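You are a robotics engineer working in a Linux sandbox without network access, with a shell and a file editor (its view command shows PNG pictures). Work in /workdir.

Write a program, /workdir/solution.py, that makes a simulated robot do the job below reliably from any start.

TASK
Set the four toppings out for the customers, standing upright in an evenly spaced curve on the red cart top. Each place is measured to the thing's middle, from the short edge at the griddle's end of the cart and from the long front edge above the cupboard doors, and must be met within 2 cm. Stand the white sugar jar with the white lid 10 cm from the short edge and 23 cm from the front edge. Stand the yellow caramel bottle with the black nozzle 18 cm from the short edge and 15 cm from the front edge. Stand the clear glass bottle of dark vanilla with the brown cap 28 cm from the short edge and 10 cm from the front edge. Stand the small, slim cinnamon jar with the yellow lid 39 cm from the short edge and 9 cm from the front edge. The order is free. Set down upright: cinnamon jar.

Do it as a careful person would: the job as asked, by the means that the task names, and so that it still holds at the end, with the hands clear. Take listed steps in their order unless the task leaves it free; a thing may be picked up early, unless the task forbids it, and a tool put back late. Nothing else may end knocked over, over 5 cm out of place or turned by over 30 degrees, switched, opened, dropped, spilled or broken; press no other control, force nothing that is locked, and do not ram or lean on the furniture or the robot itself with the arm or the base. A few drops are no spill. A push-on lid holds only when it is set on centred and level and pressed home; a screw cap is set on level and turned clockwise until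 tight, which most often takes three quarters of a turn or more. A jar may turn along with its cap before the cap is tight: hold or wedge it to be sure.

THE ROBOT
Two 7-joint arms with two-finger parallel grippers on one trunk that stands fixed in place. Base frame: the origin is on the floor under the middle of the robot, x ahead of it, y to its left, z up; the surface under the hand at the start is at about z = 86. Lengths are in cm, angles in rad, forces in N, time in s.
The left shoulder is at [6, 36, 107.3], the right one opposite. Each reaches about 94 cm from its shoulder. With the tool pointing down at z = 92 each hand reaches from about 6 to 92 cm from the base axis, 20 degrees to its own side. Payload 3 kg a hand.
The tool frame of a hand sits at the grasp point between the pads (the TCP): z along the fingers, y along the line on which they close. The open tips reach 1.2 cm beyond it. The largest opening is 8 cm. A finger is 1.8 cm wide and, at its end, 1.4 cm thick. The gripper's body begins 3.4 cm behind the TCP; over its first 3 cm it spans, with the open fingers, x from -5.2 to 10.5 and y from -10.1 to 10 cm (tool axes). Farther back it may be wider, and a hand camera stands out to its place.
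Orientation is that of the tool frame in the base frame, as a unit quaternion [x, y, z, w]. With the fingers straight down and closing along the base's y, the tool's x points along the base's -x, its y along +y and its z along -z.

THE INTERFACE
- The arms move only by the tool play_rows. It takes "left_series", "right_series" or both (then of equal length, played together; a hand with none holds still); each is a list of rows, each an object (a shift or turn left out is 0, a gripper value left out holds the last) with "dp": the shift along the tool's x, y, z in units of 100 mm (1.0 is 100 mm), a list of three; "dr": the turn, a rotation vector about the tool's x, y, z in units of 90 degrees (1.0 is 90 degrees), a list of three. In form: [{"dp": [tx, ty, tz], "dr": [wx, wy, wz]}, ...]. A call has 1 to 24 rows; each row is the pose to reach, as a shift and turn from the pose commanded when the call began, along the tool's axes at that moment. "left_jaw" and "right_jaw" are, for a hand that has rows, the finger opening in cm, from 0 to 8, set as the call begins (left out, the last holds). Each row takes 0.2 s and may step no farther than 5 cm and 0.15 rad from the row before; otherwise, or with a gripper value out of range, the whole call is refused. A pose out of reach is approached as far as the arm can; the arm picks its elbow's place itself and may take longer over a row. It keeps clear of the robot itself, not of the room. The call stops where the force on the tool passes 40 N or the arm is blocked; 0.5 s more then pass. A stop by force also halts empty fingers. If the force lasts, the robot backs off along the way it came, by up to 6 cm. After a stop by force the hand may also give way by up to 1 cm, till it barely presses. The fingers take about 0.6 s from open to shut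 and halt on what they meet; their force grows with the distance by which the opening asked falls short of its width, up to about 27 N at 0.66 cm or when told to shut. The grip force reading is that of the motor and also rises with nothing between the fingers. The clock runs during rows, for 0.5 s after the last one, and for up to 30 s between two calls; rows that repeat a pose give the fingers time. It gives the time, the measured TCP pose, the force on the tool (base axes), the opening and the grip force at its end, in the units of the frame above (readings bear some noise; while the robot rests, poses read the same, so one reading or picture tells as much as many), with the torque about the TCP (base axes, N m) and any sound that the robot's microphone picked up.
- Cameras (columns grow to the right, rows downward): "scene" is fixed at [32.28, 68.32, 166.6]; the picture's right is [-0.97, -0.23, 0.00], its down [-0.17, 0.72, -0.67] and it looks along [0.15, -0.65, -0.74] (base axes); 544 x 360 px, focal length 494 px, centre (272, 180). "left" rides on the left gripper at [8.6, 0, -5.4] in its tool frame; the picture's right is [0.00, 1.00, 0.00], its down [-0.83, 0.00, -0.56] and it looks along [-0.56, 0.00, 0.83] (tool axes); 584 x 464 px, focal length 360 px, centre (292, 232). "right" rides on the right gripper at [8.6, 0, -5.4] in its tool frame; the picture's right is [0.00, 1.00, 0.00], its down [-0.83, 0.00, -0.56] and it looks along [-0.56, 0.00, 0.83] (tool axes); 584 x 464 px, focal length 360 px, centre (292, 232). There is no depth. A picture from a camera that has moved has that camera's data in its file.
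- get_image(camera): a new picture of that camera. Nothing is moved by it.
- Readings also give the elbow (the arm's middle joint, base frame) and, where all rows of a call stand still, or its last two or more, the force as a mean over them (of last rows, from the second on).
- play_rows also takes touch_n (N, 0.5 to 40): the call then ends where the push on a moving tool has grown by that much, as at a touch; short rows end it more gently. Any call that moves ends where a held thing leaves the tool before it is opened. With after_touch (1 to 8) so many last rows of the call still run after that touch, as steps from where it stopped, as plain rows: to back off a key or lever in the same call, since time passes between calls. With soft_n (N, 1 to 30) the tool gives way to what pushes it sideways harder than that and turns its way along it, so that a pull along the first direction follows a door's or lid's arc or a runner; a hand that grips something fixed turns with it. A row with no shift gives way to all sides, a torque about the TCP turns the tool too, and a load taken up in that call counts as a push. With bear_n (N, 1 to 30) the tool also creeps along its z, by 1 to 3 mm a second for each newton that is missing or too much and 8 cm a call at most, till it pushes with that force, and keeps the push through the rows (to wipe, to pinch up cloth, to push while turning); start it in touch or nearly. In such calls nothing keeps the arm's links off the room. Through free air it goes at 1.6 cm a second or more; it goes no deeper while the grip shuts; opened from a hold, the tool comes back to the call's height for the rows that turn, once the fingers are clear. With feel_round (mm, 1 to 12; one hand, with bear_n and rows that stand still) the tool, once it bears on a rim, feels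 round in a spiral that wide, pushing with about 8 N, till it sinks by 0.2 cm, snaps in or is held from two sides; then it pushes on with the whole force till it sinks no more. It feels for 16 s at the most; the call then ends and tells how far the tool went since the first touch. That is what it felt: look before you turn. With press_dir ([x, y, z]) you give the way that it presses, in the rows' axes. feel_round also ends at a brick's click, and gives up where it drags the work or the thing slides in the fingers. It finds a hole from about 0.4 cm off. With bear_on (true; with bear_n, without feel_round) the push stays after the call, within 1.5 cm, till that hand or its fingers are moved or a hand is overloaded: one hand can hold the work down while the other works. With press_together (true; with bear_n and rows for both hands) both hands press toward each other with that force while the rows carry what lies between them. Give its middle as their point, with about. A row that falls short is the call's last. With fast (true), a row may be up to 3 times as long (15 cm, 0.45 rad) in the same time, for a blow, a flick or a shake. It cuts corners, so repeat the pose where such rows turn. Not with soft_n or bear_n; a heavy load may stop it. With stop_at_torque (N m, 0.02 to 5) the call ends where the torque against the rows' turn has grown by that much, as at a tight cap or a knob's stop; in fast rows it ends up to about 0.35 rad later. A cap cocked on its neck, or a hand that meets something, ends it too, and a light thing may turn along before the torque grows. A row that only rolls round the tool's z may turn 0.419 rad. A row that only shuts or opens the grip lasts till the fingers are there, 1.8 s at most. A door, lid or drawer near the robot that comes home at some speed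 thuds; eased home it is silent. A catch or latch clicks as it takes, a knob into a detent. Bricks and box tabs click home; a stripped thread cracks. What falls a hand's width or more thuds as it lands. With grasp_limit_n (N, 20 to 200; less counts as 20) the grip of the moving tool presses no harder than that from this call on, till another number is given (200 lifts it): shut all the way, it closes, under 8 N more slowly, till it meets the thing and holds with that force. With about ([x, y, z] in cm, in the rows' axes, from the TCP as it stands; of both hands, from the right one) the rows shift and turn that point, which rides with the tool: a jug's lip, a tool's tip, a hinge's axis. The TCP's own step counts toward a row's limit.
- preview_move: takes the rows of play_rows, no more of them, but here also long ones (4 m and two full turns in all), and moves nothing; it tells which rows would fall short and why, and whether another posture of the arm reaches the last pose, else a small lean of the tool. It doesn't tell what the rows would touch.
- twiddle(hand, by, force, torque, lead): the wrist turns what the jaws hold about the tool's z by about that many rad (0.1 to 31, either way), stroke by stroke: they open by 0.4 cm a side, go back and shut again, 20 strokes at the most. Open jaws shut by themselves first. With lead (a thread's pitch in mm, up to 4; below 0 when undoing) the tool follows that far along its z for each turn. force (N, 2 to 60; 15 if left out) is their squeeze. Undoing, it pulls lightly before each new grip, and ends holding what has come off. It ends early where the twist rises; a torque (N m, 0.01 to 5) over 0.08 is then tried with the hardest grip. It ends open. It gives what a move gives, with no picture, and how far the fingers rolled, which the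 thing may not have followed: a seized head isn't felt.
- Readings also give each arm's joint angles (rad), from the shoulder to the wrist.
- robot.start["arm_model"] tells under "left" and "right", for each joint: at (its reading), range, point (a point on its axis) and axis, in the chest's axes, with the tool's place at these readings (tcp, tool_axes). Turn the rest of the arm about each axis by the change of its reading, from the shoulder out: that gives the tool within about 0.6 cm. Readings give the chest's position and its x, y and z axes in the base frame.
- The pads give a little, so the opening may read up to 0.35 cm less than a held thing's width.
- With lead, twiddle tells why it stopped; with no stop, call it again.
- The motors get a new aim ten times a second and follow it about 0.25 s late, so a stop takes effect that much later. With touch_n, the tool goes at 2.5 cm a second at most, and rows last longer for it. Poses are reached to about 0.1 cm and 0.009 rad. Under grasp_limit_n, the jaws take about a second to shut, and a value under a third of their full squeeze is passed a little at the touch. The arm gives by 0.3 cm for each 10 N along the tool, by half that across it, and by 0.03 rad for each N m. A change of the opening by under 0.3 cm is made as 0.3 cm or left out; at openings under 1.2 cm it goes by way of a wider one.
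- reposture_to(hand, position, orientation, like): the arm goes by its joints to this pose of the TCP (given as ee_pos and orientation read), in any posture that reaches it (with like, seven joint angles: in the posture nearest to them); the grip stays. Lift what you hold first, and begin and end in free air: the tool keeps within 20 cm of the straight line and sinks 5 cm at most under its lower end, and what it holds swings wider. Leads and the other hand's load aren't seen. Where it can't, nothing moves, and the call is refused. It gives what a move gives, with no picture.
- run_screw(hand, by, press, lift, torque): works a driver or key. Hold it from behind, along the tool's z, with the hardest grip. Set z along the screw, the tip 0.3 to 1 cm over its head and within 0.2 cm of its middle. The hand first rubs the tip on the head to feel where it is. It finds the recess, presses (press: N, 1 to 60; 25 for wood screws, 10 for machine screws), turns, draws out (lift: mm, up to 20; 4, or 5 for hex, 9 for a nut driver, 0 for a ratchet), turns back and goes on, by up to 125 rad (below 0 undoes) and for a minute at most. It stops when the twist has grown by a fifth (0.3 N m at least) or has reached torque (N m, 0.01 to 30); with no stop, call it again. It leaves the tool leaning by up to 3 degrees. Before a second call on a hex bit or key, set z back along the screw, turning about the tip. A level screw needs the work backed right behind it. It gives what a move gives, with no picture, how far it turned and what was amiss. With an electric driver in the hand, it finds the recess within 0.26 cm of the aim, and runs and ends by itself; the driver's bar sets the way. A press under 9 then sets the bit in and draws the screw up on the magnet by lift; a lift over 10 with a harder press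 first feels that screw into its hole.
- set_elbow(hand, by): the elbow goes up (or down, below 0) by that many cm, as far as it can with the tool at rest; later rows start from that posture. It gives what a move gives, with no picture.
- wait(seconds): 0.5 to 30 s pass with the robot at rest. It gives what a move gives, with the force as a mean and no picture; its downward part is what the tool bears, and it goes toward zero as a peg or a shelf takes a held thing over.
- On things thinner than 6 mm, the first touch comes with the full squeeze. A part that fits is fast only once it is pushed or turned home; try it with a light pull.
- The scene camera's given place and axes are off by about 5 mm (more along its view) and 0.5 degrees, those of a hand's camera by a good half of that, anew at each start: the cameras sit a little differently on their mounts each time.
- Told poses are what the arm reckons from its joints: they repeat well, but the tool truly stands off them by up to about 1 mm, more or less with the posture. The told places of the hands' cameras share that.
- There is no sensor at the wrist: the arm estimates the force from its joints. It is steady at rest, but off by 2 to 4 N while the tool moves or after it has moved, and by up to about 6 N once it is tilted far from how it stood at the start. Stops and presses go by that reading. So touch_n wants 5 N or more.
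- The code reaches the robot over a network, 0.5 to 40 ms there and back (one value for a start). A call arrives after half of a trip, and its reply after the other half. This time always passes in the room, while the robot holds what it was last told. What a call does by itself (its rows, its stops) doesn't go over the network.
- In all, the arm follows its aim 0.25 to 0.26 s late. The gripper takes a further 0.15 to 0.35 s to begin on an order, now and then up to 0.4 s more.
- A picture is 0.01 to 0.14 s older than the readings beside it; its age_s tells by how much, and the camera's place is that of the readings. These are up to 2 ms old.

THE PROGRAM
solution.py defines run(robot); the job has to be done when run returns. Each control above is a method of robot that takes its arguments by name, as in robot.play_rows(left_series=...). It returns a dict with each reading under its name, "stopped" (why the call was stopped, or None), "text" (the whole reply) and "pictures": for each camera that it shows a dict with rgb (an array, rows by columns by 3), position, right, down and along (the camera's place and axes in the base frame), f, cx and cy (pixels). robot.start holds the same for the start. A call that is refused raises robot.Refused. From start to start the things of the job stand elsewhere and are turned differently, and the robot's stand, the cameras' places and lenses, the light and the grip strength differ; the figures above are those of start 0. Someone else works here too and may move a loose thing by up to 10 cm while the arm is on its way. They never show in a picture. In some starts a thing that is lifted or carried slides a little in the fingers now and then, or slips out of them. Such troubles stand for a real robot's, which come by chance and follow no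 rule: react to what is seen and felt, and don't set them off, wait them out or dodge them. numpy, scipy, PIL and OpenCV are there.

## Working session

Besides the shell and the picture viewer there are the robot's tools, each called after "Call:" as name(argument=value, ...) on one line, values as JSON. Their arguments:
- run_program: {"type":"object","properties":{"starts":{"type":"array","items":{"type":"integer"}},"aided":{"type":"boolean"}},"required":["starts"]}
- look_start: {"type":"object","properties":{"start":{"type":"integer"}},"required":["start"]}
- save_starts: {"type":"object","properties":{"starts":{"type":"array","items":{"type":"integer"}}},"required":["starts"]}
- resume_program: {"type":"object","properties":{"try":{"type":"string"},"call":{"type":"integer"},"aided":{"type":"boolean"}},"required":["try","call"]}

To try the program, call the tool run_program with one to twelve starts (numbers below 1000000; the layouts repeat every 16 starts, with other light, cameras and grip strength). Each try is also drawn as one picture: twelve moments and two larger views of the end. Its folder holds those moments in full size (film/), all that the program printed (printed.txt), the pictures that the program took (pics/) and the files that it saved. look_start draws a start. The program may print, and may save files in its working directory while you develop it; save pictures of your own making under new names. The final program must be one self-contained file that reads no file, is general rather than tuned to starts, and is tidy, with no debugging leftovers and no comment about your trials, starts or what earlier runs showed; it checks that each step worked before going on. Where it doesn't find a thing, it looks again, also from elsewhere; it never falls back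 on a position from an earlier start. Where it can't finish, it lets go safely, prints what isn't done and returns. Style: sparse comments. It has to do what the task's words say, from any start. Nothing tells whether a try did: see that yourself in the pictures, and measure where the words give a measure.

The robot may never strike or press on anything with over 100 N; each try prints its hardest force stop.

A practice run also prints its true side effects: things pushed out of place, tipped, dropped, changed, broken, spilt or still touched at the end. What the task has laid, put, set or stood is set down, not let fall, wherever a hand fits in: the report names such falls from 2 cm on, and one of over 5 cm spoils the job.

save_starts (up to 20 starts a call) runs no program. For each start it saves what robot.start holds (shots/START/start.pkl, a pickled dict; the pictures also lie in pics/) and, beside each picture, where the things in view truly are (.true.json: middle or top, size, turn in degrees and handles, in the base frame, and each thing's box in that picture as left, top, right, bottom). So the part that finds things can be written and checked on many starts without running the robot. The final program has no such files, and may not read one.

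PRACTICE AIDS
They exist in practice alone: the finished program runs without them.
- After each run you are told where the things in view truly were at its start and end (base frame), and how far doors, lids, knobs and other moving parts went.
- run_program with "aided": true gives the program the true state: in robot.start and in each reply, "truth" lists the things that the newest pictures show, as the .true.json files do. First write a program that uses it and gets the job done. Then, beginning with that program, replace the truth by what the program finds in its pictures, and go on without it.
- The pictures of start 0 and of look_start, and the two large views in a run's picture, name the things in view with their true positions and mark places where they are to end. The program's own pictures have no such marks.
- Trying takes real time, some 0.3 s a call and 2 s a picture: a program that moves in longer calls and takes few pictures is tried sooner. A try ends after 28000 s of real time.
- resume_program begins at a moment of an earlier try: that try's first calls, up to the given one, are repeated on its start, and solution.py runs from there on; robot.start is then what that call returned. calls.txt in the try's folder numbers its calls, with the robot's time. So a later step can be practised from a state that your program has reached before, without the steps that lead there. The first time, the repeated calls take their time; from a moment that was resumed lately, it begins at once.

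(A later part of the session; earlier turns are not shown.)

```bash
cd /workdir && cat build.sh && wc -l src/* && cat src/1_model.py src/2_vision.py
```

```text
#!/bin/bash
cd /workdir
cat src/[0-9]*.py > solution.py
cp solution.py dev/sol.py
for h in "$@"; do cat dev/hook_$h.py >> solution.py; done
  215 src/1_model.py
  287 src/2_vision.py
  180 src/3_arm.py
  173 src/4_plan.py
  195 src/5_job.py
 1050 total
"""Stand four toppings in a curve on the crepe cart.

All planning is in the cart frame (cm): the origin is the top's corner at the griddle's end,
x runs along the front edge, y along the short edge and z up.
A pose is (x, y, z, yaw, tilt): the fingers lean by tilt from straight down toward the heading yaw.
"""
import contextlib
import itertools
from dataclasses import dataclass

import cv2
import numpy as np
from scipy import ndimage
from scipy.optimize import least_squares
from scipy.spatial.transform import Rotation

TOP_HEIGHT = 86.0
UP = np.array([0.0, 0.0, 1.0])
PLACED_WITHIN = 0.8
TRAVEL_HEIGHT = 25.0
CARRY_HEIGHTS = (3.0, 4.5, 8.0, 14.5, 19.0)
LOOK_BACK = 13.0
READY_BACK = 5.0
MIN_CLEARANCE = 0.3
COLOURS = ("red", "yellow", "white", "dark", "filled")

# In the tool frame: the hand camera, and the edges it sees of a shut fingertip, the pad's seam first.
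CAMERA_PLACE = np.array([8.6, 0.0, -5.46])
CAMERA_LEAN = 0.597
CAMERA_AXES = Rotation.from_euler("y", -CAMERA_LEAN).apply([(0, 1, 0), (-1, 0, 0), (0, 0, 1)])
FINGERTIP_EDGES = (((0.87, 0.97, -0.5), (0.87, 0.97, 0.65)), ((0.82, 1.46, -0.4), (0.82, 1.46, 0.65)),
                   ((0.87, 0.1, -0.62), (0.87, 0.87, -0.62)), ((0.67, 0.1, 1.03), (0.67, 1.36, 1.03)))


@dataclass(eq=False)
class Topping:
    name: str
    goal: tuple
    bands: tuple  # from the foot up: (lower height, upper height, lower radius, upper radius, colour)
    sure: float  # the picture match from which it counts as seen
    grip_width: float
    grips: list  # (tilt in degrees, height of the TCP), best first
    foot: np.ndarray = None
    axis: np.ndarray = None

    @property
    def radius(self):
        return max(band[2] for band in self.bands)

    @property
    def height(self):
        return self.bands[-1][1]

    @property
    def opening(self):
        return min(8.0, self.grip_width + 3.5)

    @property
    def upright(self):
        return self.axis[2] > 0.9

    @property
    def placed(self):
        return self.foot is not None and self.upright and np.linalg.norm(self.foot[:2] - self.goal) < PLACED_WITHIN

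    def moved(self, foot, axis, by):
        """Whether (foot, axis) is farther than that from what was known."""
        return self.foot is None or np.linalg.norm(foot - self.foot) > by or axis @ self.axis < 0.98

    def rods(self):
        return [(self.foot + low * self.axis, self.foot + high * self.axis, max(r0, r1))
                for low, high, r0, r1, _ in self.bands]

    def balls(self):
        """Heights and radii of spheres that fill the topping."""
        heights = np.arange(1.5, self.height, 1.5)
        return heights, np.interp(heights, np.ravel([b[:2] for b in self.bands]),
                                  np.ravel([b[2:4] for b in self.bands]))


def make_toppings():
    tilts = (0, 15, -15, 30, -30, 45, -45)
    return [
        Topping("sugar jar", (10.0, 23.0),
                ((0.0, 3.7, 3.2, 3.2, "white"), (3.7, 7.2, 3.2, 2.2, "white"),
                 (7.2, 11.95, 2.2, 2.4, "white"), (11.95, 14.5, 3.35, 3.35, "white")),
                0.3, 6.7, [(0, 13.0), (12, 13.0), (-12, 13.0), (24, 13.2), (-24, 13.2),
                           (-35, 13.7), (35, 13.7), (-45, 14.2)]),
        # The nozzle has to pass beside the gripper's body, so this bottle is only held aslant.
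        Topping("caramel bottle", (18.0, 15.0),
                ((0.0, 6.9, 2.45, 2.45, "yellow"), (6.9, 11.75, 2.35, 1.6, "yellow"),
                 (11.75, 12.75, 1.65, 1.65, "dark"), (12.75, 15.7, 0.55, 0.3, "dark"),
                 (15.7, 16.7, 0.62, 0.62, "white")),
                0.22, 3.3, [(-45, 11.9), (48, 11.9), (-55, 11.7), (58, 11.7)]),
        Topping("vanilla bottle", (28.0, 10.0),
                ((0.0, 3.0, 2.5, 2.5, "clear"), (3.0, 7.5, 2.5, 2.5, "filled"), (7.5, 9.5, 2.5, 2.4, "clear"),
                 (9.5, 14.2, 2.4, 1.4, "clear"), (14.2, 15.8, 1.45, 1.45, "dark")),
                0.38, 2.9, [(tilt, 14.7) for tilt in tilts]),
        Topping("cinnamon jar", (39.0, 9.0),
                ((0.0, 5.5, 2.2, 2.2, "filled"), (5.5, 8.6, 2.2, 2.0, "clear"),
                 (8.6, 10.35, 2.0, 1.9, "yellow")),
                0.38, 3.9, [(tilt, 9.2) for tilt in tilts]),
    ]


# The cart's fittings and cooking equipment: boxes as (low corner, high corner), rods as (end, end, radius).
EQUIPMENT_BOXES = {
    "griddle": ((35.0, 26.8, 0.0), (78.2, 70.2, 13.8)),
    "griddle controls": ((52.5, 24.3, 4.0), (72.0, 27.0, 10.5)),
    "paper trays": ((17.2, 36.0, 0.0), (28.2, 54.8, 12.6)),
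    "napkins": ((10.3, 61.6, 0.0), (24.2, 75.5, 4.5)),
}
EQUIPMENT_RODS = {
    "post": ((-1.9, 53.5, -10.0), (-1.9, 58.0, 100.0), 2.3),
    "rail": ((-1.8, 28.5, 7.3), (-1.8, 82.0, 7.3), 1.6),
    "rail knob": ((-1.8, 26.0, 7.5), (-1.8, 32.0, 7.5), 2.6),
    "hot plate": ((56.5, 48.6, 13.0), (56.5, 48.6, 16.4), 20.5),
    "ladle": ((65.5, 19.0, 17.3), (44.0, 45.0, 19.0), 2.8),
    "batter pot": ((93.0, 44.0, 0.0), (93.0, 44.0, 22.0), 15.0),
    "syrup jug": ((29.7, 68.5, 0.0), (29.7, 68.5, 20.5), 5.2),
    "oil bottle": ((6.3, 76.0, 0.0), (6.3, 76.0, 28.0), 4.4),
}


class Retry(Exception):
    """A step did not work; look again and plan anew."""


class Unfinished(Exception):
    """The job cannot go on."""


def unit(v):
    return v / np.maximum(np.linalg.norm(v, axis=-1, keepdims=True), 1e-9)


def wrap(angle):
    return (angle + np.pi) % (2 * np.pi) - np.pi


def tool_axes(pose):
    """The tool's x, y and z as the rows of a matrix."""
    c, s = np.cos(pose[..., 3]), np.sin(pose[..., 3])
    ct, st = np.cos(pose[..., 4]), np.sin(pose[..., 4])
    rows = [-c * ct, -s * ct, -st, -s, c, 0 * c, c * st, s * st, -ct]
    return np.stack(rows, -1).reshape(pose.shape[:-1] + (3, 3))


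def shifted(pose, by):
    moved = np.array(pose, float)
    moved[..., :3] += by
    return moved


def backed(pose, distance):
    return shifted(pose, -distance * tool_axes(pose)[..., 2, :])


def raised(pose, height=TRAVEL_HEIGHT):
    return shifted(pose, np.maximum(height - pose[..., 2:3], 0) * UP)


def densify(corners, step, turn):
    """Poses along a polyline of poses (or of batches of them), without the first."""
    corners = np.broadcast_arrays(*corners)
    poses = []
    for a, b in zip(corners, corners[1:]):
        span = max(np.linalg.norm((b - a)[..., :3], axis=-1).max() / step,
                   np.linalg.norm((b - a)[..., 3:], axis=-1).max() / turn)
        count = max(1, int(np.ceil(span)))
        poses += [a + (b - a) * k / count for k in range(1, count + 1)]
    return np.array(poses)


class Frame:
    """Takes base coordinates to cart coordinates."""

    def __init__(self):
        self.origin = TOP_HEIGHT * UP
        self.yaw = 0.0

    def vector(self, v):
        return np.asarray(v, float) @ Rotation.from_euler("z", self.yaw).as_matrix()

    def point(self, p):
        return self.vector(np.asarray(p, float) - self.origin)

    def move(self, x, y, yaw):
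        self.origin = self.origin + Rotation.from_euler("z", self.yaw).apply([x, y, 0.0])
        self.yaw = wrap(self.yaw + yaw)


def distance_to(points, rods):
    """Distance from each point to the nearest of the equipment and the given rods."""
    x, y, z = np.ascontiguousarray(np.moveaxis(points, -1, 0), np.float32)
    nearest = np.full(x.shape, np.inf, np.float32)
    for low, high in EQUIPMENT_BOXES.values():
        gaps = [np.maximum(np.maximum(a - c, c - b), 0) for a, b, c in zip(low, high, (x, y, z))]
        nearest = np.minimum(nearest, sum(gap * gap for gap in gaps))
    for a, b, radius in [*EQUIPMENT_RODS.values(), *rods]:
        a, b = np.float32(a), np.float32(b)
        way, middle = unit(b - a), (a + b) / 2
        dx, dy, dz = x - middle[0], y - middle[1], z - middle[2]
        along = dx * way[0] + dy * way[1] + dz * way[2]
        across = np.sqrt(np.maximum(dx * dx + dy * dy + dz * dz - along * along, 0))
        nearest = np.minimum(nearest, np.maximum(np.abs(along) - np.linalg.norm(b - a) / 2, 0) ** 2
                             + np.maximum(across - float(radius), 0) ** 2)
    return np.sqrt(nearest)


def crowding(clearance):
    """Cost of passing something at this clearance."""
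    return np.where(clearance < MIN_CLEARANCE, np.inf, 12 * np.exp(-np.maximum(clearance, 0) / 1.1))


def ramp(value, low, high):
    return np.clip((value - low) / (high - low), 0, 1)


def blur(image, sigma):
    return cv2.GaussianBlur(image, (0, 0), sigma)


class View:
    """A picture as maps of colour classes and edge directions."""

    def __init__(self, picture, frame, hidden=(), mount=(0.0, 0.0, 0.0)):
        self.picture, self.frame, self.mount = picture, frame, np.array(mount)
        rgb = blur(np.asarray(picture["rgb"], np.float32), 0.9)
        r, g, b = cv2.split(rgb)
        self.rosy = r - g
        self.bright = bright = rgb.max(2)
        yellowness = (np.minimum(r, g) - b) / (bright + 10)
        redness = (r - np.maximum(g, b)) / (bright + 15) - np.maximum(yellowness, 0)
        red, yellow = ramp(redness, 0.2, 0.45), ramp(yellowness, 0.2, 0.33)
        plain = (1 - red) * (1 - yellow) * ramp((b - r) / (bright + 15), 0.4, 0.25)
        glare = 0.55 * ramp(rgb.min(2), 110, 170)
        dim = ramp(bright / float((bright * red).sum() / (red.sum() + 1) + 1), 0.7, 0.45)
        dark = np.maximum.reduce([plain * ramp(bright, 235, 130), dim, glare])
        self.colours = cv2.merge([red, np.maximum(yellow, glare), plain * ramp(bright, 40, 90), dark,
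                                  np.maximum(plain, dim)])

        # Edge directions as doubled angles, so that clutter cancels and an outline adds up.
        tone = np.sqrt(rgb + 8)
        gx, gy = cv2.Scharr(tone, -1, 1, 0) / 32, cv2.Scharr(tone, -1, 0, 1) / 32
        edges = np.dstack([(gy * gy - gx * gx).sum(2), -2 * (gx * gy).sum(2)])
        power = np.linalg.norm(edges, axis=2)
        peak = cv2.dilate(power, np.ones((5, 5), np.uint8))
        self.edges = edges / (np.sqrt(power * (peak + 0.04)) + 1e-6)[..., None]
        self.soft_edges = blur(self.edges, 2.2) * 1.7

        self.clear = np.ones(r.shape, np.float32)
        for *centre, radius in hidden:
            x, y, depth = self.relative(np.array(centre))
            if depth > 1:
                u, v = self.pixel(x / depth, y / depth)
                cv2.circle(self.clear, (int(u), int(v)), int(picture["f"] * radius / depth), 0, -1)

    @property
    def eye(self):
        return self.frame.point(self.picture["position"]) + self.mount @ self.axes

    @property
    def axes(self):
        return self.frame.vector([self.picture[key] for key in ("right", "down", "along")])

    def relative(self, points):
        return (points - self.eye) @ self.axes.T

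    def pixel(self, x, y):
        return self.picture["cx"] - 0.5 + self.picture["f"] * x, self.picture["cy"] - 0.5 + self.picture["f"] * y

    def sample(self, image, relative):
        """Values of a map at a two-dimensional array of points in camera axes; zero outside the picture."""
        depth = np.maximum(relative[..., 2], 0.01)
        u, v = self.pixel(relative[..., 0] / depth, relative[..., 1] / depth)
        return cv2.remap(image, np.float32(u).clip(-9, 9999), np.float32(v).clip(-9, 9999), cv2.INTER_LINEAR)

    def alignment(self, points, tangents, soft):
        """From -1 to 1, how well the picture's edges run along tangents at points, both in camera axes."""
        tx = tangents[..., 0] * points[..., 2] - tangents[..., 2] * points[..., 0]
        ty = tangents[..., 1] * points[..., 2] - tangents[..., 2] * points[..., 1]
        edges = self.sample(self.soft_edges if soft else self.edges, points)
        return (edges[..., 0] * (tx * tx - ty * ty) + edges[..., 1] * 2 * tx * ty) / (tx * tx + ty * ty + 1e-6)


def find_mount(view, gap):
    """How far a hand camera sits off its told place, in its own axes, judged by where it sees the fingertips."""
    def seen(start, end):
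        points = np.linspace(start, end, 8) + (0, gap / 2, 0)
        return (np.vstack([points, points * (1, -1, 1)]) - CAMERA_PLACE) @ CAMERA_AXES.T

    points = np.vstack([seen(a, b) for a, b in FINGERTIP_EDGES])
    tangents = np.vstack([seen(b, b) - seen(a, a) for a, b in FINGERTIP_EDGES])
    pad, shell = (seen(*np.add(FINGERTIP_EDGES[0], (0, step, 0))) for step in (-0.15, 0.15))
    best = np.zeros(3)
    for span, count, soft in ((1.3, 27, True), (0.16, 17, False)):
        steps = np.linspace(-span, span, count)
        mounts = best + np.stack(np.meshgrid(steps, steps, steps), -1).reshape(-1, 1, 3)
        dark, light = (view.sample(view.bright, part - mounts) for part in (pad, shell))
        scores = view.alignment(points - mounts, tangents, soft).mean(1) + ((light - dark) / (light + dark + 10)).mean(1)
        best = mounts[scores.argmax(), 0]
    return best if scores.max() > 0.55 else np.zeros(3)


def find_corner(views):
    """Rough (x, y, yaw) of the red top's corner near the robot, or None."""
    grid = np.mgrid[-130:131, -130:131, 0:1][..., 0].transpose(1, 2, 0).astype(float)
    red = seen = 0
    for view in views:
        relative = view.relative(grid)
        clear = view.sample(view.clear, relative)
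        red, seen = red + clear * view.sample(view.colours[..., 0], relative), seen + clear
    red = red / (seen + 0.3)
    x, y = np.mgrid[-60:61, -60:61]
    inside = (x > 0) & (y > 0)
    stencil = np.float32(inside & ((x < 15) | (y < 25))) - 2.5 * np.float32(~inside & (x > -15) & (y > -15))
    best = (0.0, None)
    for degrees in range(0, 360, 2):
        turned = cv2.warpAffine(stencil, cv2.getRotationMatrix2D((60, 60), degrees, 1), stencil.shape)
        score = cv2.filter2D(red, -1, turned, borderType=cv2.BORDER_CONSTANT) / turned.clip(0).sum()
        score[np.linalg.norm(grid, axis=2) > 85] = 0
        at = np.unravel_index(score.argmax(), score.shape)
        if score[at] > best[0]:
            best = (score[at], (*grid[at][:2], np.radians(degrees)))
    return best[1] if best[0] > 0.25 else None


def fit_corner(views, reach):
    """Correction (x, y, yaw) that lays the frame on the top's two edges, or None."""
    along, across = np.arange(3.0, 75.0, 0.5), np.arange(-reach, reach, 0.04)
    equations = [[], []]
    for view, edge in itertools.product(views, (0, 1)):
        if view.eye[edge] < 1:  # from outside, the top's red flank would be taken for it
            continue
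        points = np.zeros((len(along), len(across), 3))
        points[..., edge], points[..., 1 - edge] = across, along[:, None]
        relative = view.relative(points)
        rise = ndimage.gaussian_filter1d(view.sample(view.rosy, relative), 3, order=1)
        red, clear = view.sample(view.colours[..., 0], relative), view.sample(view.clear, relative)
        for i, k in enumerate(rise.argmax(1)):
            if (15 < k < len(across) - 15 and clear[i, k - 15:k + 15].min() > 0.99
                    and red[i, k + 10] - red[i, k - 10] > 0.6):
                equations[edge].append((0, 1, along[i], across[k]) if edge else (1, 0, -along[i], across[k]))
    if min(map(len, equations)) < 25:
        return None
    table = np.vstack(equations)
    fit = np.zeros(3)
    for loss, scale in (("soft_l1", 0.3), ("cauchy", 0.4)):
        fit = least_squares(lambda p: table[:, :3] @ p - table[:, 3], fit, loss=loss, f_scale=scale).x
    agree = np.abs(table[:, :3] @ fit - table[:, 3]) < 0.7
    return fit if table[agree, :2].sum(0).min() >= 25 else None


def appearance(thing, out, up):
    """What an eye sees of a topping, for eyes `out` from its axis and `up` from its foot.

    In axes x toward the eye and z along the topping: outline points with tangents and weights,
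    then surface points with colours and weights.
    """
    out, up = out[:, None], up[:, None]
    profile = [(0.0, 0.0, thing.bands[0][4])]
    for low, high, r0, r1, colour in thing.bands:
        if abs(r0 - profile[-1][1]) > 0.2:
            profile.append((low, r0, colour if r0 > profile[-1][1] else profile[-1][2]))
        profile.append((high, r1, colour))
    profile.append((thing.height, 0.0, profile[-1][2]))
    faces = list(zip(profile, profile[1:]))

    def facing(face, angle):
        (h0, r0, _), (h1, r1, _) = face
        lean = ((h1 - h0) * (out * np.cos(angle) - r0) - (r1 - r0) * (up - h0)) / np.hypot(h1 - h0, r1 - r0)
        return lean / np.hypot(out, up - h0)

    def gather(*parts):
        return np.stack(np.broadcast_arrays(out, *parts)[1:], -1)

    outline, surface = [], []
    ring = np.linspace(-np.pi, np.pi, 20, endpoint=False) + np.pi / 20
    for below, above in zip(faces, faces[1:]):
        h, r, colour = below[1]
        a, b = facing(below, ring) > 0, facing(above, ring) > 0
        crease = 0.5 * (above[1][0] == h) if above[1][2] in (colour, "clear", "filled") else 1.0
        weight = np.where(a != b, 1.0, crease * (a & b)) * min(r, 1.5) * (0.15 if h == 0 else 0.4)
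        outline.append(gather(r * np.cos(ring), r * np.sin(ring), h, weight, -np.sin(ring), np.cos(ring), 0))
    for face in faces:
        (h0, r0, _), (h1, r1, colour) = face
        share = np.array([0.17, 0.5, 0.83])
        h, r = h0 + share * (h1 - h0), r0 + share * (r1 - r0)
        if h1 > h0:
            slope = (r1 - r0) / (h1 - h0)
            cos = np.clip((r0 + slope * (up - h0)) / np.maximum(out, 0.01), -1, 1)
            weight = (np.abs(cos) < 1) * min(h1 - h0, 3.5) / 3 * out / np.hypot(out, up - h)
            for sin in (np.sqrt(1 - cos ** 2), -np.sqrt(1 - cos ** 2)):
                outline.append(gather(r * cos, r * sin, h, weight, slope * cos, slope * sin, 1))
        if colour != "clear":
            angle = np.array([0, 0.7, -0.7, 2.1, -2.1])
            area = np.sqrt(np.hypot(h1 - h0, r1 - r0) * r[1])
            surface.append(gather(r[1] * np.cos(angle), r[1] * np.sin(angle), h[1],
                                  area * np.maximum(facing(face, angle), 0), COLOURS.index(colour)))

    tables = np.concatenate(outline, 1), np.concatenate(surface, 1)
    for table in tables:
        x, y, z = table[..., 0], table[..., 1], table[..., 2]
        for h, r, _ in profile[1:-1]:
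            share = (h - z) / np.where(up == z, 1e-6, up - z)
            table[..., 3] *= ~((share > 1e-4) & (np.hypot(x + share * (out - x), y - share * y) < r - 0.1))
    return [np.float32(table[:, table[..., 3].any(0)]) for table in tables]


def match(thing, view, feet, axes, soft=False):
    """How well the topping fits the view at each (foot, axis), and how much of it the view would show."""
    axes = np.broadcast_to(axes, feet.shape)
    sight = view.eye - feet
    up = (sight * axes).sum(1)
    toward = sight - up[:, None] * axes
    eyes = np.column_stack([np.linalg.norm(toward, axis=1), up])
    cell = 3.0 if soft else 0.5
    eyes, which = np.unique(np.round(eyes / cell) * cell, axis=0, return_inverse=True)
    outline, surface = (table[which.ravel()] for table in appearance(thing, *eyes.T))
    basis = np.float32(np.stack([unit(toward), np.cross(axes, unit(toward)), axes], 1) @ view.axes.T)
    origin = np.float32(view.relative(feet))[:, None]

    points = origin + outline[..., :3] @ basis
    aligned = view.alignment(points, outline[..., 4:] @ basis, soft)
    weight = outline[..., 3] * view.sample(view.clear, points)
    shown = weight.sum(1) / (outline[..., 3].sum(1) + 1e-6)
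    shape = (weight * aligned).sum(1) / (weight.sum(1) + 1.0)

    points = origin + surface[..., :3] @ basis
    hue = np.take_along_axis(view.sample(view.colours, points), surface[..., 4:].astype(int), 2)[..., 0]
    weight = surface[..., 3] * view.sample(view.clear, points)
    tint = (weight * hue).sum(1) / (weight.sum(1) + 0.1)
    return np.maximum(shape, 0) * ramp(tint, 0.35, 0.75), ramp(shown, 0.4, 0.9)


def evidence(thing, views, feet, axes, soft=False):
    """The fit over all views that show each (foot, axis)."""
    axes = np.broadcast_to(axes, feet.shape)
    total, count = np.zeros((2, len(feet)))
    for view, part in itertools.product(views, np.array_split(np.arange(len(feet)), len(feet) // 4000 + 1)):
        fit, shown = match(thing, view, feet[part], axes[part], soft)
        shown = shown * np.minimum(1, 55 / np.linalg.norm(view.eye - feet[part], axis=1)) ** 2
        total[part] += fit * shown
        count[part] += shown
    return total / np.maximum(count, 1) ** 0.8


def refine(thing, views, foot, axis, reach=0.8):
    """The best fit near (foot, axis), as (score, foot, axis)."""
    lying = axis[2] < 0.5
    for span, soft in ((reach, True), (0.4, False), (0.1, False)):
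        steps = np.linspace(-span, span, 2 * max(3, int(span / 0.15)) + 1)
        dx, dy, turn = (part.ravel() for part in np.meshgrid(steps, steps, steps[::2] * 0.2 if lying else 0.0))
        axes = Rotation.from_rotvec(np.outer(turn, UP)).apply(axis)
        feet = foot + np.column_stack([dx, dy, 0 * dx]) + (axis - axes) * thing.height / 2
        scores = evidence(thing, views, feet, axes, soft)
        best = (scores - 1e-4 * np.hypot(dx, dy)).argmax()
        foot, axis = feet[best], axes[best]
    return scores[best], foot, axis


def search(thing, views, lying=False, keep=4):
    """The best fits anywhere on the free top, as (score, foot, axis), best first."""
    step = 1.2 if lying else 0.6
    middles = np.mgrid[1:80:step, 1:72:step, 0:1].reshape(3, -1).T + thing.radius * UP
    middles = middles[distance_to(middles, []) > thing.radius - 1.2]
    if lying:
        heading = np.radians(np.arange(0, 360, 12))
        axes = np.tile(np.column_stack([np.cos(heading), np.sin(heading), 0 * heading]), (len(middles), 1))
        middles = np.repeat(middles, len(heading), 0)
        feet = middles - axes * thing.height / 2
    else:
        feet, axes = middles * (1, 1, 0), np.tile(UP, (len(middles), 1))
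    scores = evidence(thing, views, feet, axes, soft=True)
    found = []
    for _ in range(keep):
        best = scores.argmax()
        found.append(refine(thing, views, feet[best], axes[best], 0.6 * step))
        scores[(np.linalg.norm(middles - middles[best], axis=1) < 2.5) & (axes @ axes[best] > 0.8)] = -1
    return sorted(found, key=lambda fit: -fit[0])


def recognise(things, views, margin=1.0, fallen=True):
    """The (foot, axis) of each topping that the views show surely; no two share a spot."""
    fits = []
    for thing in things:
        found = search(thing, views)
        if thing.foot is not None:
            found.append(refine(thing, views, thing.foot, thing.axis))
        if fallen and max(fit[0] for fit in found) < 1.2 * thing.sure:
            found += search(thing, views, lying=True)
        fits += [(score / thing.sure, thing, foot, axis) for score, foot, axis in found]
    seen, taken = {}, []
    for certainty, thing, foot, axis in sorted(fits, key=lambda fit: -fit[0]):
        middle = (foot + axis * thing.height / 2)[:2]
        if certainty >= margin and thing not in seen and all(np.linalg.norm(middle - spot) > 3.5 for spot in taken):
            seen[thing] = foot, axis
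            taken.append(middle)
    return seen
```

```bash
cd /workdir && cat src/3_arm.py src/4_plan.py
```

```text
def hand_balls(opening):
    """Spheres (x, y, z, radius) in the tool frame that fill the fingers, body, cameras and wrist."""
    balls = [(-3.9, 0, -5.7, 2.0), (-3.9, 0, -7.3, 2.0), (9.7, 0, -6.6, 2.4), (6.0, 0, -8.0, 1.5)]
    balls += [(0, 0, z, 4.8) for z in (-13.5, -17, -21, -25)]
    balls += [(0, y, -5.6, 2.4) for y in np.linspace(-8, 8, 9)]
    balls += [(0, y, -8.5, 3.2) for y in np.linspace(-7.2, 7.2, 5)]
    for side in (-1, 1):
        balls += [(0, side * (opening / 2 + 0.6), 0.2, 1.1), (0, side * (opening / 2 + 1.3), -2.0, 1.4),
                  (0, side * 8.9, -4.7, 1.6), (0, side * 6.2, -13.0, 3.0)]
    return np.array(balls)


def hand_clearance(poses, opening, rods):
    balls = hand_balls(opening)
    centres = poses[..., None, :3] + balls[:, :3] @ tool_axes(poses)
    return (np.minimum(distance_to(centres, rods), centres[..., 2]) - balls[:, 3]).min(-1)


class Arm:
    def __init__(self, robot, name, frame):
        self.robot, self.name, self.frame = robot, name, frame
        self.side = 1 if name == "left" else -1
        self.model = {key: np.array(value, float) for key, value in robot.start["arm_model"][name].items()}
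        self.chest = np.array(robot.start["chest position"]), np.array(robot.start["chest axes"])
        self.base_yaw = 0.0
        self.shut = False
        self.reply = robot.start
        self.mount = find_mount(View(robot.start["pictures"][name], frame), self.gap)

    def read(self, what):
        return np.array(self.reply[f"{self.name}_{what}"], float)

    @property
    def joints(self):
        return self.read("joint angles")

    @property
    def gap(self):
        return float(self.read("finger_gap"))

    @property
    def axes(self):
        return self.frame.vector(Rotation.from_quat(self.read("orientation")).as_matrix().T)

    @property
    def pose(self):
        x, y, z = self.axes
        near = self.base_yaw - self.frame.yaw
        yaw = near + wrap(np.arctan2(-y[0], y[1]) - near)
        return np.array([*self.frame.point(self.read("ee_pos")), yaw, np.arctan2(-x[2], -z[2])])

    @property
    def shoulder(self):
        return self.frame.point(self.chest[0] + self.model["point"][0] @ self.chest[1])

    def bearing(self, point):
        """The heading from the shoulder to a point, unwrapped about straight ahead."""
        dx, dy = np.asarray(point)[:2] - self.shoulder[:2]
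        return wrap(np.arctan2(dy, dx) + self.frame.yaw) - self.frame.yaw

    def forward(self, joints):
        """Joint places, joint axes, TCP and tool axes for a batch of postures."""
        rot = np.tile(self.frame.vector(self.chest[1]).T, (len(joints), 1, 1))
        shift = self.frame.point(self.chest[0])
        places, spins = [], []
        for point, axis, angle in zip(self.model["point"], unit(self.model["axis"]), (joints - self.model["at"]).T):
            places.append(rot @ point + shift)
            spins.append(rot @ axis)
            rot = rot @ Rotation.from_rotvec(np.outer(angle, axis)).as_matrix()
            shift = places[-1] - rot @ point
        return (np.stack(places, 1), np.stack(spins, 1), rot @ self.model["tcp"] + shift,
                self.model["tool_axes"] @ rot.transpose(0, 2, 1))

    def rods(self):
        """Rough cylinders round the upper arm, the forearm and the hand as they stand."""
        places, _, tcp, axes = (part[0] for part in self.forward(self.joints[None]))
        links = (places[0], places[3], 11.0), (places[3], places[4], 11.0)
        return [(a, b + 6 * unit(b - a), r) for a, b, r in links] + [(tcp + axes[2], tcp - 29 * axes[2], 10.5)]

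    def fingers(self):
        """Spheres (x, y, z, radius) that cover the fingers in the hand's own pictures."""
        balls = np.array([(0, side * (self.gap / 2 + y), z, r) for side in (-1, 1)
                          for y, z, r in ((0.5, 0.4, 1.3), (0.9, -1.0, 1.4), (1.5, -2.3, 1.6), (1.7, -3.2, 1.6))])
        return np.column_stack([self.pose[:3] + balls[:, :3] @ self.axes, balls[:, 3]])

    def look(self):
        picture = self.robot.get_image(camera=self.name)["pictures"][self.name]
        return View(picture, self.frame, self.fingers(), self.mount)

    def column(self):
        return [(self.shoulder - 35 * UP, self.shoulder, 8.0), (self.shoulder - 8 * UP, self.shoulder + 6 * UP, 11.5)]

    def rehearse(self, paths, opening, rods, joints=None):
        """Follow paths (steps, batch, 5) by least joint motion, as the arm does; give costs and last postures."""
        joints = np.broadcast_to(self.joints if joints is None else joints, (paths.shape[1], 7)).copy()
        low, high = self.model["range"].T.copy()
        low[3] = 0.6  # short of the stretched elbow
        slack, centres = np.full(len(joints), np.inf), []
        for poses in paths:
            before, wanted = joints, tool_axes(poses)
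            for _ in range(3):
                places, spins, tcp, axes = self.forward(joints)
                error = np.hstack([(poses[:, :3] - tcp) / 100, np.cross(axes, wanted).sum(1) / 2])
                jac = np.concatenate([np.cross(spins, tcp[:, None] - places) / 100, spins], 2)
                gram = jac.transpose(0, 2, 1) @ jac + 1e-5 * np.eye(6)
                joints = joints + np.clip(jac @ np.linalg.solve(gram, error[..., None]), -0.5, 0.5)[..., 0]
            lost = (np.abs(error).max(1) > 0.004) | (np.abs(joints - before).max(1) > 0.7)
            slack = np.minimum(slack, np.where(lost, 0, np.minimum(joints - low, high - joints).min(1)))
            wrist, elbow = places[:, 4], places[:, 3]
            inward, back = -self.side * spins[:, 5], self.side * spins[:, 4]
            centres.append([wrist, (wrist + tcp - 21 * axes[:, 2]) / 2, wrist + 7 * inward,
                            wrist + 6 * inward + 8 * back, wrist + 4 * inward + 15 * back,
                            wrist + 22 * back, wrist + 29 * back, elbow + 5 * spins[:, 3], elbow - 5 * spins[:, 3]])
        centres = np.array(centres)
        radii = np.array([6.0, 5.5, 6.2, 6.0, 6.0, 6.5, 6.5, 6.8, 6.8])[:, None]
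        links = (np.minimum(distance_to(centres, rods), centres[..., 2]) - radii).min((0, 1))
        hand = hand_clearance(paths, opening, rods).min(0)
        strain = np.where(slack < 0.08, np.inf, 4 * np.exp(-np.maximum(slack, 0) / 0.15))
        return crowding(links) + crowding(hand) + strain + 0.25 * joints[:, 2] ** 2, joints

    def rows(self, poses):
        start, axes = self.pose, self.axes
        turns = Rotation.from_matrix(axes @ tool_axes(poses).transpose(0, 2, 1)).as_rotvec() / (np.pi / 2)
        shifts = (poses[:, :3] - start[:3]) @ axes.T / 10
        return [{"dp": dp.tolist(), "dr": dr.tolist()} for dp, dr in zip(shifts, turns)]

    def reaches(self, corners):
        poses = densify([self.pose, *corners], 100.0, 1.2)[:24]
        try:
            return "fall short" not in self.robot.preview_move(**{f"{self.name}_series": self.rows(poses)})["text"]
        except self.robot.Refused:
            return False

    def play(self, rows, jaw=None, **options):
        if jaw is not None:
            options[f"{self.name}_jaw"], self.shut = float(jaw), jaw == 0
        self.reply = self.robot.play_rows(**{f"{self.name}_series": rows}, **options)
        return self.reply["stopped"]

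    def move(self, *corners, step=4.0, turn=0.12, **options):
        """Go through the poses; give the reason if the move was stopped."""
        poses = densify([self.pose, *corners], step, turn)
        for part in np.array_split(poses, -(-len(poses) // 22)):
            stopped = self.play(self.rows(part), **options)
            self.base_yaw = part[len(part) // 2, 3] + self.frame.yaw
            if stopped:
                return stopped
        return None

    def go(self, *corners, **options):
        """Like move, but it has to arrive."""
        stopped = self.move(*corners, **options)
        if stopped or np.linalg.norm((self.pose - corners[-1])[:3]) > 1.0:
            raise Retry(stopped or f"the {self.name} hand fell short")

    def set_jaw(self, opening):
        self.play([{"dp": [0, 0, 0]}] * 5, jaw=opening)

    def holds(self, thing):
        return self.shut and -0.7 < self.gap - thing.grip_width < 0.5

    def set_down(self, place):
        """Lower what is held until the top bears it; it may hang lower than it was gripped."""
        if self.pose[2] > place[2] + 3.5:
            self.move(shifted(place, 3.0 * UP), step=0.5, touch_n=8)
        for _ in range(4):
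            before = self.pose[2]
            self.move(shifted(place, -1.0 * UP), step=0.2, touch_n=5)
            if self.pose[2] < place[2] + 0.3 or before - self.pose[2] < 0.4:
                return

    def straighten(self):
        """Bring the elbow back over the arm if it has wandered to the side."""
        if abs(self.joints[2]) > 0.3:
            like = [-self.side * (self.bearing(self.pose) + self.frame.yaw), -0.7, 0.0, 2.2, 0.3, 1.5, -1.2]
            with contextlib.suppress(self.robot.Refused):
                self.reply = self.robot.reposture_to(hand=self.name, position=self.read("ee_pos").tolist(),
                                                     orientation=self.read("orientation").tolist(), like=like)


@dataclass
class Transfer:
    cost: float
    thing: Topping
    arm: Arm
    grasp: np.ndarray
    route: np.ndarray  # lifted, by way of, over the place
    place: np.ndarray


def in_front(pose):
    """The pose drawn out to where the hand can turn without meeting the post."""
    return shifted(pose, np.maximum(pose[..., 1:2] - 32.0, 0) * (0.25, -1.0, 0.0))


def approach(grasp):
    """The poses that lead to a grasp: in front of the post, overhead, looking, ready and gripping."""
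    look = backed(grasp, LOOK_BACK)
    return [in_front(raised(look)), raised(look), look, backed(grasp, READY_BACK), grasp]


class Planner:
    def __init__(self, arms, things):
        self.arms, self.things = arms, things

    def others(self, thing):
        return [rod for other in self.things if other is not thing and other.foot is not None for rod in other.rods()]

    def obstacles(self, arm, thing=None):
        rods = self.others(thing)
        for other in self.arms:
            rods += other.column() + ([] if other is arm else other.rods())
        return rods

    def room(self, thing, feet, rods):
        """Clearance round the topping if it stood with its foot at each of these places."""
        heights, radii = thing.balls()
        return (distance_to(feet[..., None, :] + heights[:, None] * UP, rods) - radii).min(-1)

    def grasps(self, arm, thing, spot):
        """Grips of the topping standing at spot, by tilt and yaw, with their costs and postures."""
        tilt, height = np.array(thing.grips).T[..., None]
        swing = np.radians(np.arange(-225, 136, 15))
        yaw = arm.bearing(spot) + arm.side * swing
        poses = np.stack(np.broadcast_arrays(*spot[:2], height, yaw, np.radians(tilt)), -1)
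        paths = densify([arm.pose, *approach(poses.reshape(-1, 5))], 4.0, 0.25)
        cost, joints = arm.rehearse(paths, thing.opening, self.obstacles(arm, thing))
        cost = cost.reshape(poses.shape[:2]) + 0.25 * np.abs(swing) + 0.15 * np.arange(len(tilt))[:, None]
        return poses, cost, joints.reshape(*poses.shape[:2], 7)

    def carry(self, arm, thing, grasp, place, joints=None):
        """The cheapest way from grasp to place, low over the top where there is room; gives cost and route."""
        rods = self.obstacles(arm, thing)
        aside = np.cross(UP, unit((place - grasp)[:3]))
        ways = list(itertools.product(CARRY_HEIGHTS, np.linspace(0.1, 0.9, 5), np.linspace(-15, 15, 11)))
        routes = np.array([[shifted(pose, height * UP) for pose in
                            (grasp, shifted(grasp + share * (place - grasp), detour * aside), place)]
                           for height, share, detour in ways]).transpose(1, 0, 2)
        paths = densify(routes, 2.0, 0.15)
        feet = paths[..., :3] - grasp[2] * UP
        # It may stand closer to something than it would be carried, but then must come no closer.
        tight = self.room(thing, grasp[:3] - grasp[2] * UP, rods)
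        cost = crowding(self.room(thing, feet, rods).min(0) + max(0.0, MIN_CLEARANCE + 0.2 - tight))
        overhang = np.maximum(min(3.0, grasp[:2].min()) - feet[..., :2].min((0, 2)), 0)
        cost = cost + 3 * overhang + [5 * (h > 5) + 0.3 * h + 0.04 * abs(d) for h, _, d in ways]
        best = np.argsort(cost.reshape(len(CARRY_HEIGHTS), -1))[:, :10]
        best = (best + np.arange(0, len(ways), len(ways) // len(best))[:, None]).ravel()
        cost[best] += crowding(hand_clearance(paths[:, best], thing.grip_width, rods).min(0))
        best = best[np.argsort(cost[best])[:5]]
        whole = densify([grasp, *routes[:, best], *approach(place)[::-1]], 4.0, 0.25)
        cost = cost[best] + 0.5 * arm.rehearse(whole, thing.grip_width, rods, joints)[0]
        return cost.min(), routes[:, best[cost.argmin()]]

    def transfers(self, thing, spot):
        """Ways to move a standing topping to spot, cheapest first."""
        if self.room(thing, np.array([*spot, 0.0]), self.others(thing)) < 1.0:
            return []
        pairs = []
        for arm in self.arms:
            grasps, pick_cost, joints = self.grasps(arm, thing, thing.foot)
            if np.isinf(pick_cost.min()):
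                continue
            places, place_cost, _ = self.grasps(arm, thing, spot)
            cost = pick_cost[:, :, None] + place_cost[:, None] + 0.3 * abs(grasps[:, :, None, 3] - places[:, None, :, 3])
            for t, table in enumerate(cost):
                for _ in range(3):
                    i, j = np.unravel_index(table.argmin(), table.shape)
                    pairs.append((table[i, j], arm, grasps[t, i], places[t, j], joints[t, i]))
                    table[max(i - 1, 0):i + 2, max(j - 1, 0):j + 2] = np.inf
        found = []
        for cost, arm, grasp, place, joints in sorted(pairs, key=lambda pair: pair[0]):
            if np.isinf(cost) or (len(found) >= 3 and cost + 1.5 > min(way.cost for way in found)):
                break
            extra, route = self.carry(arm, thing, grasp, place, joints)
            if np.isfinite(extra):
                found.append(Transfer(cost + extra, thing, arm, grasp, route, place))
        return sorted(found, key=lambda way: way.cost)

    def asides(self, thing):
        """Ways to stand a topping where it hinders neither the other toppings nor their places."""
        spots = np.mgrid[6:62:2.0, 6:34:2.0, 0:1].reshape(3, -1).T
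        goals = np.array([other.goal for other in self.things if other is not thing])
        free = np.minimum(self.room(thing, spots, self.others(thing)),
                          np.linalg.norm(spots[:, None, :2] - goals, axis=-1).min(1) - 6)
        worth = np.minimum(free, 7) - 0.05 * np.linalg.norm(spots - thing.foot, axis=1)
        worth[np.linalg.norm(spots - thing.foot, axis=1) < 5] = -np.inf
        for _ in range(3):
            spot = spots[worth.argmax()]
            ways = self.transfers(thing, spot[:2])
            if ways:
                return ways
            worth[np.linalg.norm(spots - spot, axis=1) < 10] = -np.inf
        return []

    def rightings(self, thing):
        """Ways to take a fallen topping by its cap and swing it upright where it lies."""
        height = thing.grips[0][1]
        heading = np.arctan2(thing.axis[1], thing.axis[0])
        found = []
        for arm, tilt, turns in itertools.product(self.arms, np.radians((48, 60, -62, -75)), (-1, 0, 1)):
            bearing = arm.bearing(thing.foot)
            yaw = bearing + wrap(heading + np.pi * (tilt < 0) - bearing) + 2 * np.pi * turns
            if not -4.0 < arm.side * (yaw - bearing) < 2.4:
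                continue
            grasp = np.array([*(thing.foot + height * thing.axis), yaw, tilt - np.sign(tilt) * np.pi / 2])
            for along in np.linspace(thing.radius, thing.height - thing.radius, 3):
                spot = np.maximum((thing.foot + along * thing.axis) * (1, 1, 0), (4, 4, 0))
                place = np.array([*spot[:2], height, yaw, tilt])
                route = np.array([shifted(grasp, 1.5 * UP), shifted((grasp + place) / 2, (3 + 0.2 * height) * UP),
                                  shifted(place, 3 * UP)])
                path = densify([arm.pose, *approach(grasp), *route, *approach(place)[::-1]], 4.0, 0.25)
                cost = arm.rehearse(path[:, None], thing.opening, self.obstacles(arm, thing))[0][0]
                cost += crowding(self.room(thing, spot, self.others(thing)))
                if np.isfinite(cost):
                    found.append(Transfer(cost, thing, arm, grasp, route, place))
        return found

    def next_transfer(self, waiting):
        """The safest next move: a topping to its place or, where they hinder each other, one to the side."""
        def nuisance(thing, spot):
            # Standing near a waiting topping or its place hinders the hand there, most of all at a lower one.
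            return sum((14 if thing.height > other.height + 3 else 7)
                       * np.exp(-(np.linalg.norm(np.subtract(spot[:2], near)) / 10) ** 2)
                       for other in waiting if other is not thing for near in (other.goal, other.foot[:2]))

        def price(way):
            extra = 7 * (np.linalg.norm(way.place[:2] - way.thing.goal) > PLACED_WITHIN)
            return way.cost + extra + nuisance(way.thing, way.place) - 0.5 * nuisance(way.thing, way.thing.foot)

        standing = [thing for thing in waiting if thing.upright]
        ways = [way for thing in standing for way in self.transfers(thing, thing.goal)]
        if min(map(price, ways), default=np.inf) > 7:
            ways += [way for thing in standing if nuisance(thing, thing.foot) > 2 for way in self.asides(thing)]
        ways += [way for thing in waiting if not thing.upright for way in self.rightings(thing)]
        for way in sorted(ways, key=lambda way: (way.thing.upright, price(way))):
            if way.arm.reaches([*approach(way.grasp), *way.route, *approach(way.place)[::-1]]):
                return way
        return None

    def route(self, arm, pose, limit=np.inf):
        """Clear corners for the empty hand from where it is to a pose, or None."""
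        start = arm.pose
        lifted = in_front(raised(start))
        middle = (lifted + pose) / 2
        inward = unit((arm.shoulder - middle[:3]) * (1, 1, 0))
        offsets = np.array([a * inward + b * np.cross(UP, inward) + c * UP
                            for a in (0, 12) for b in (0, -12, 12) for c in (0, 8)])
        vias = shifted(np.tile(middle, (len(offsets), 1)), offsets)
        paths = densify([start, raised(start), lifted, vias, pose], 4.0, 0.25)
        cost = arm.rehearse(paths, arm.gap, self.obstacles(arm))[0] + 0.03 * np.linalg.norm(offsets, axis=1)
        return [raised(start), lifted, vias[cost.argmin()], pose] if cost.min() < limit else None
```

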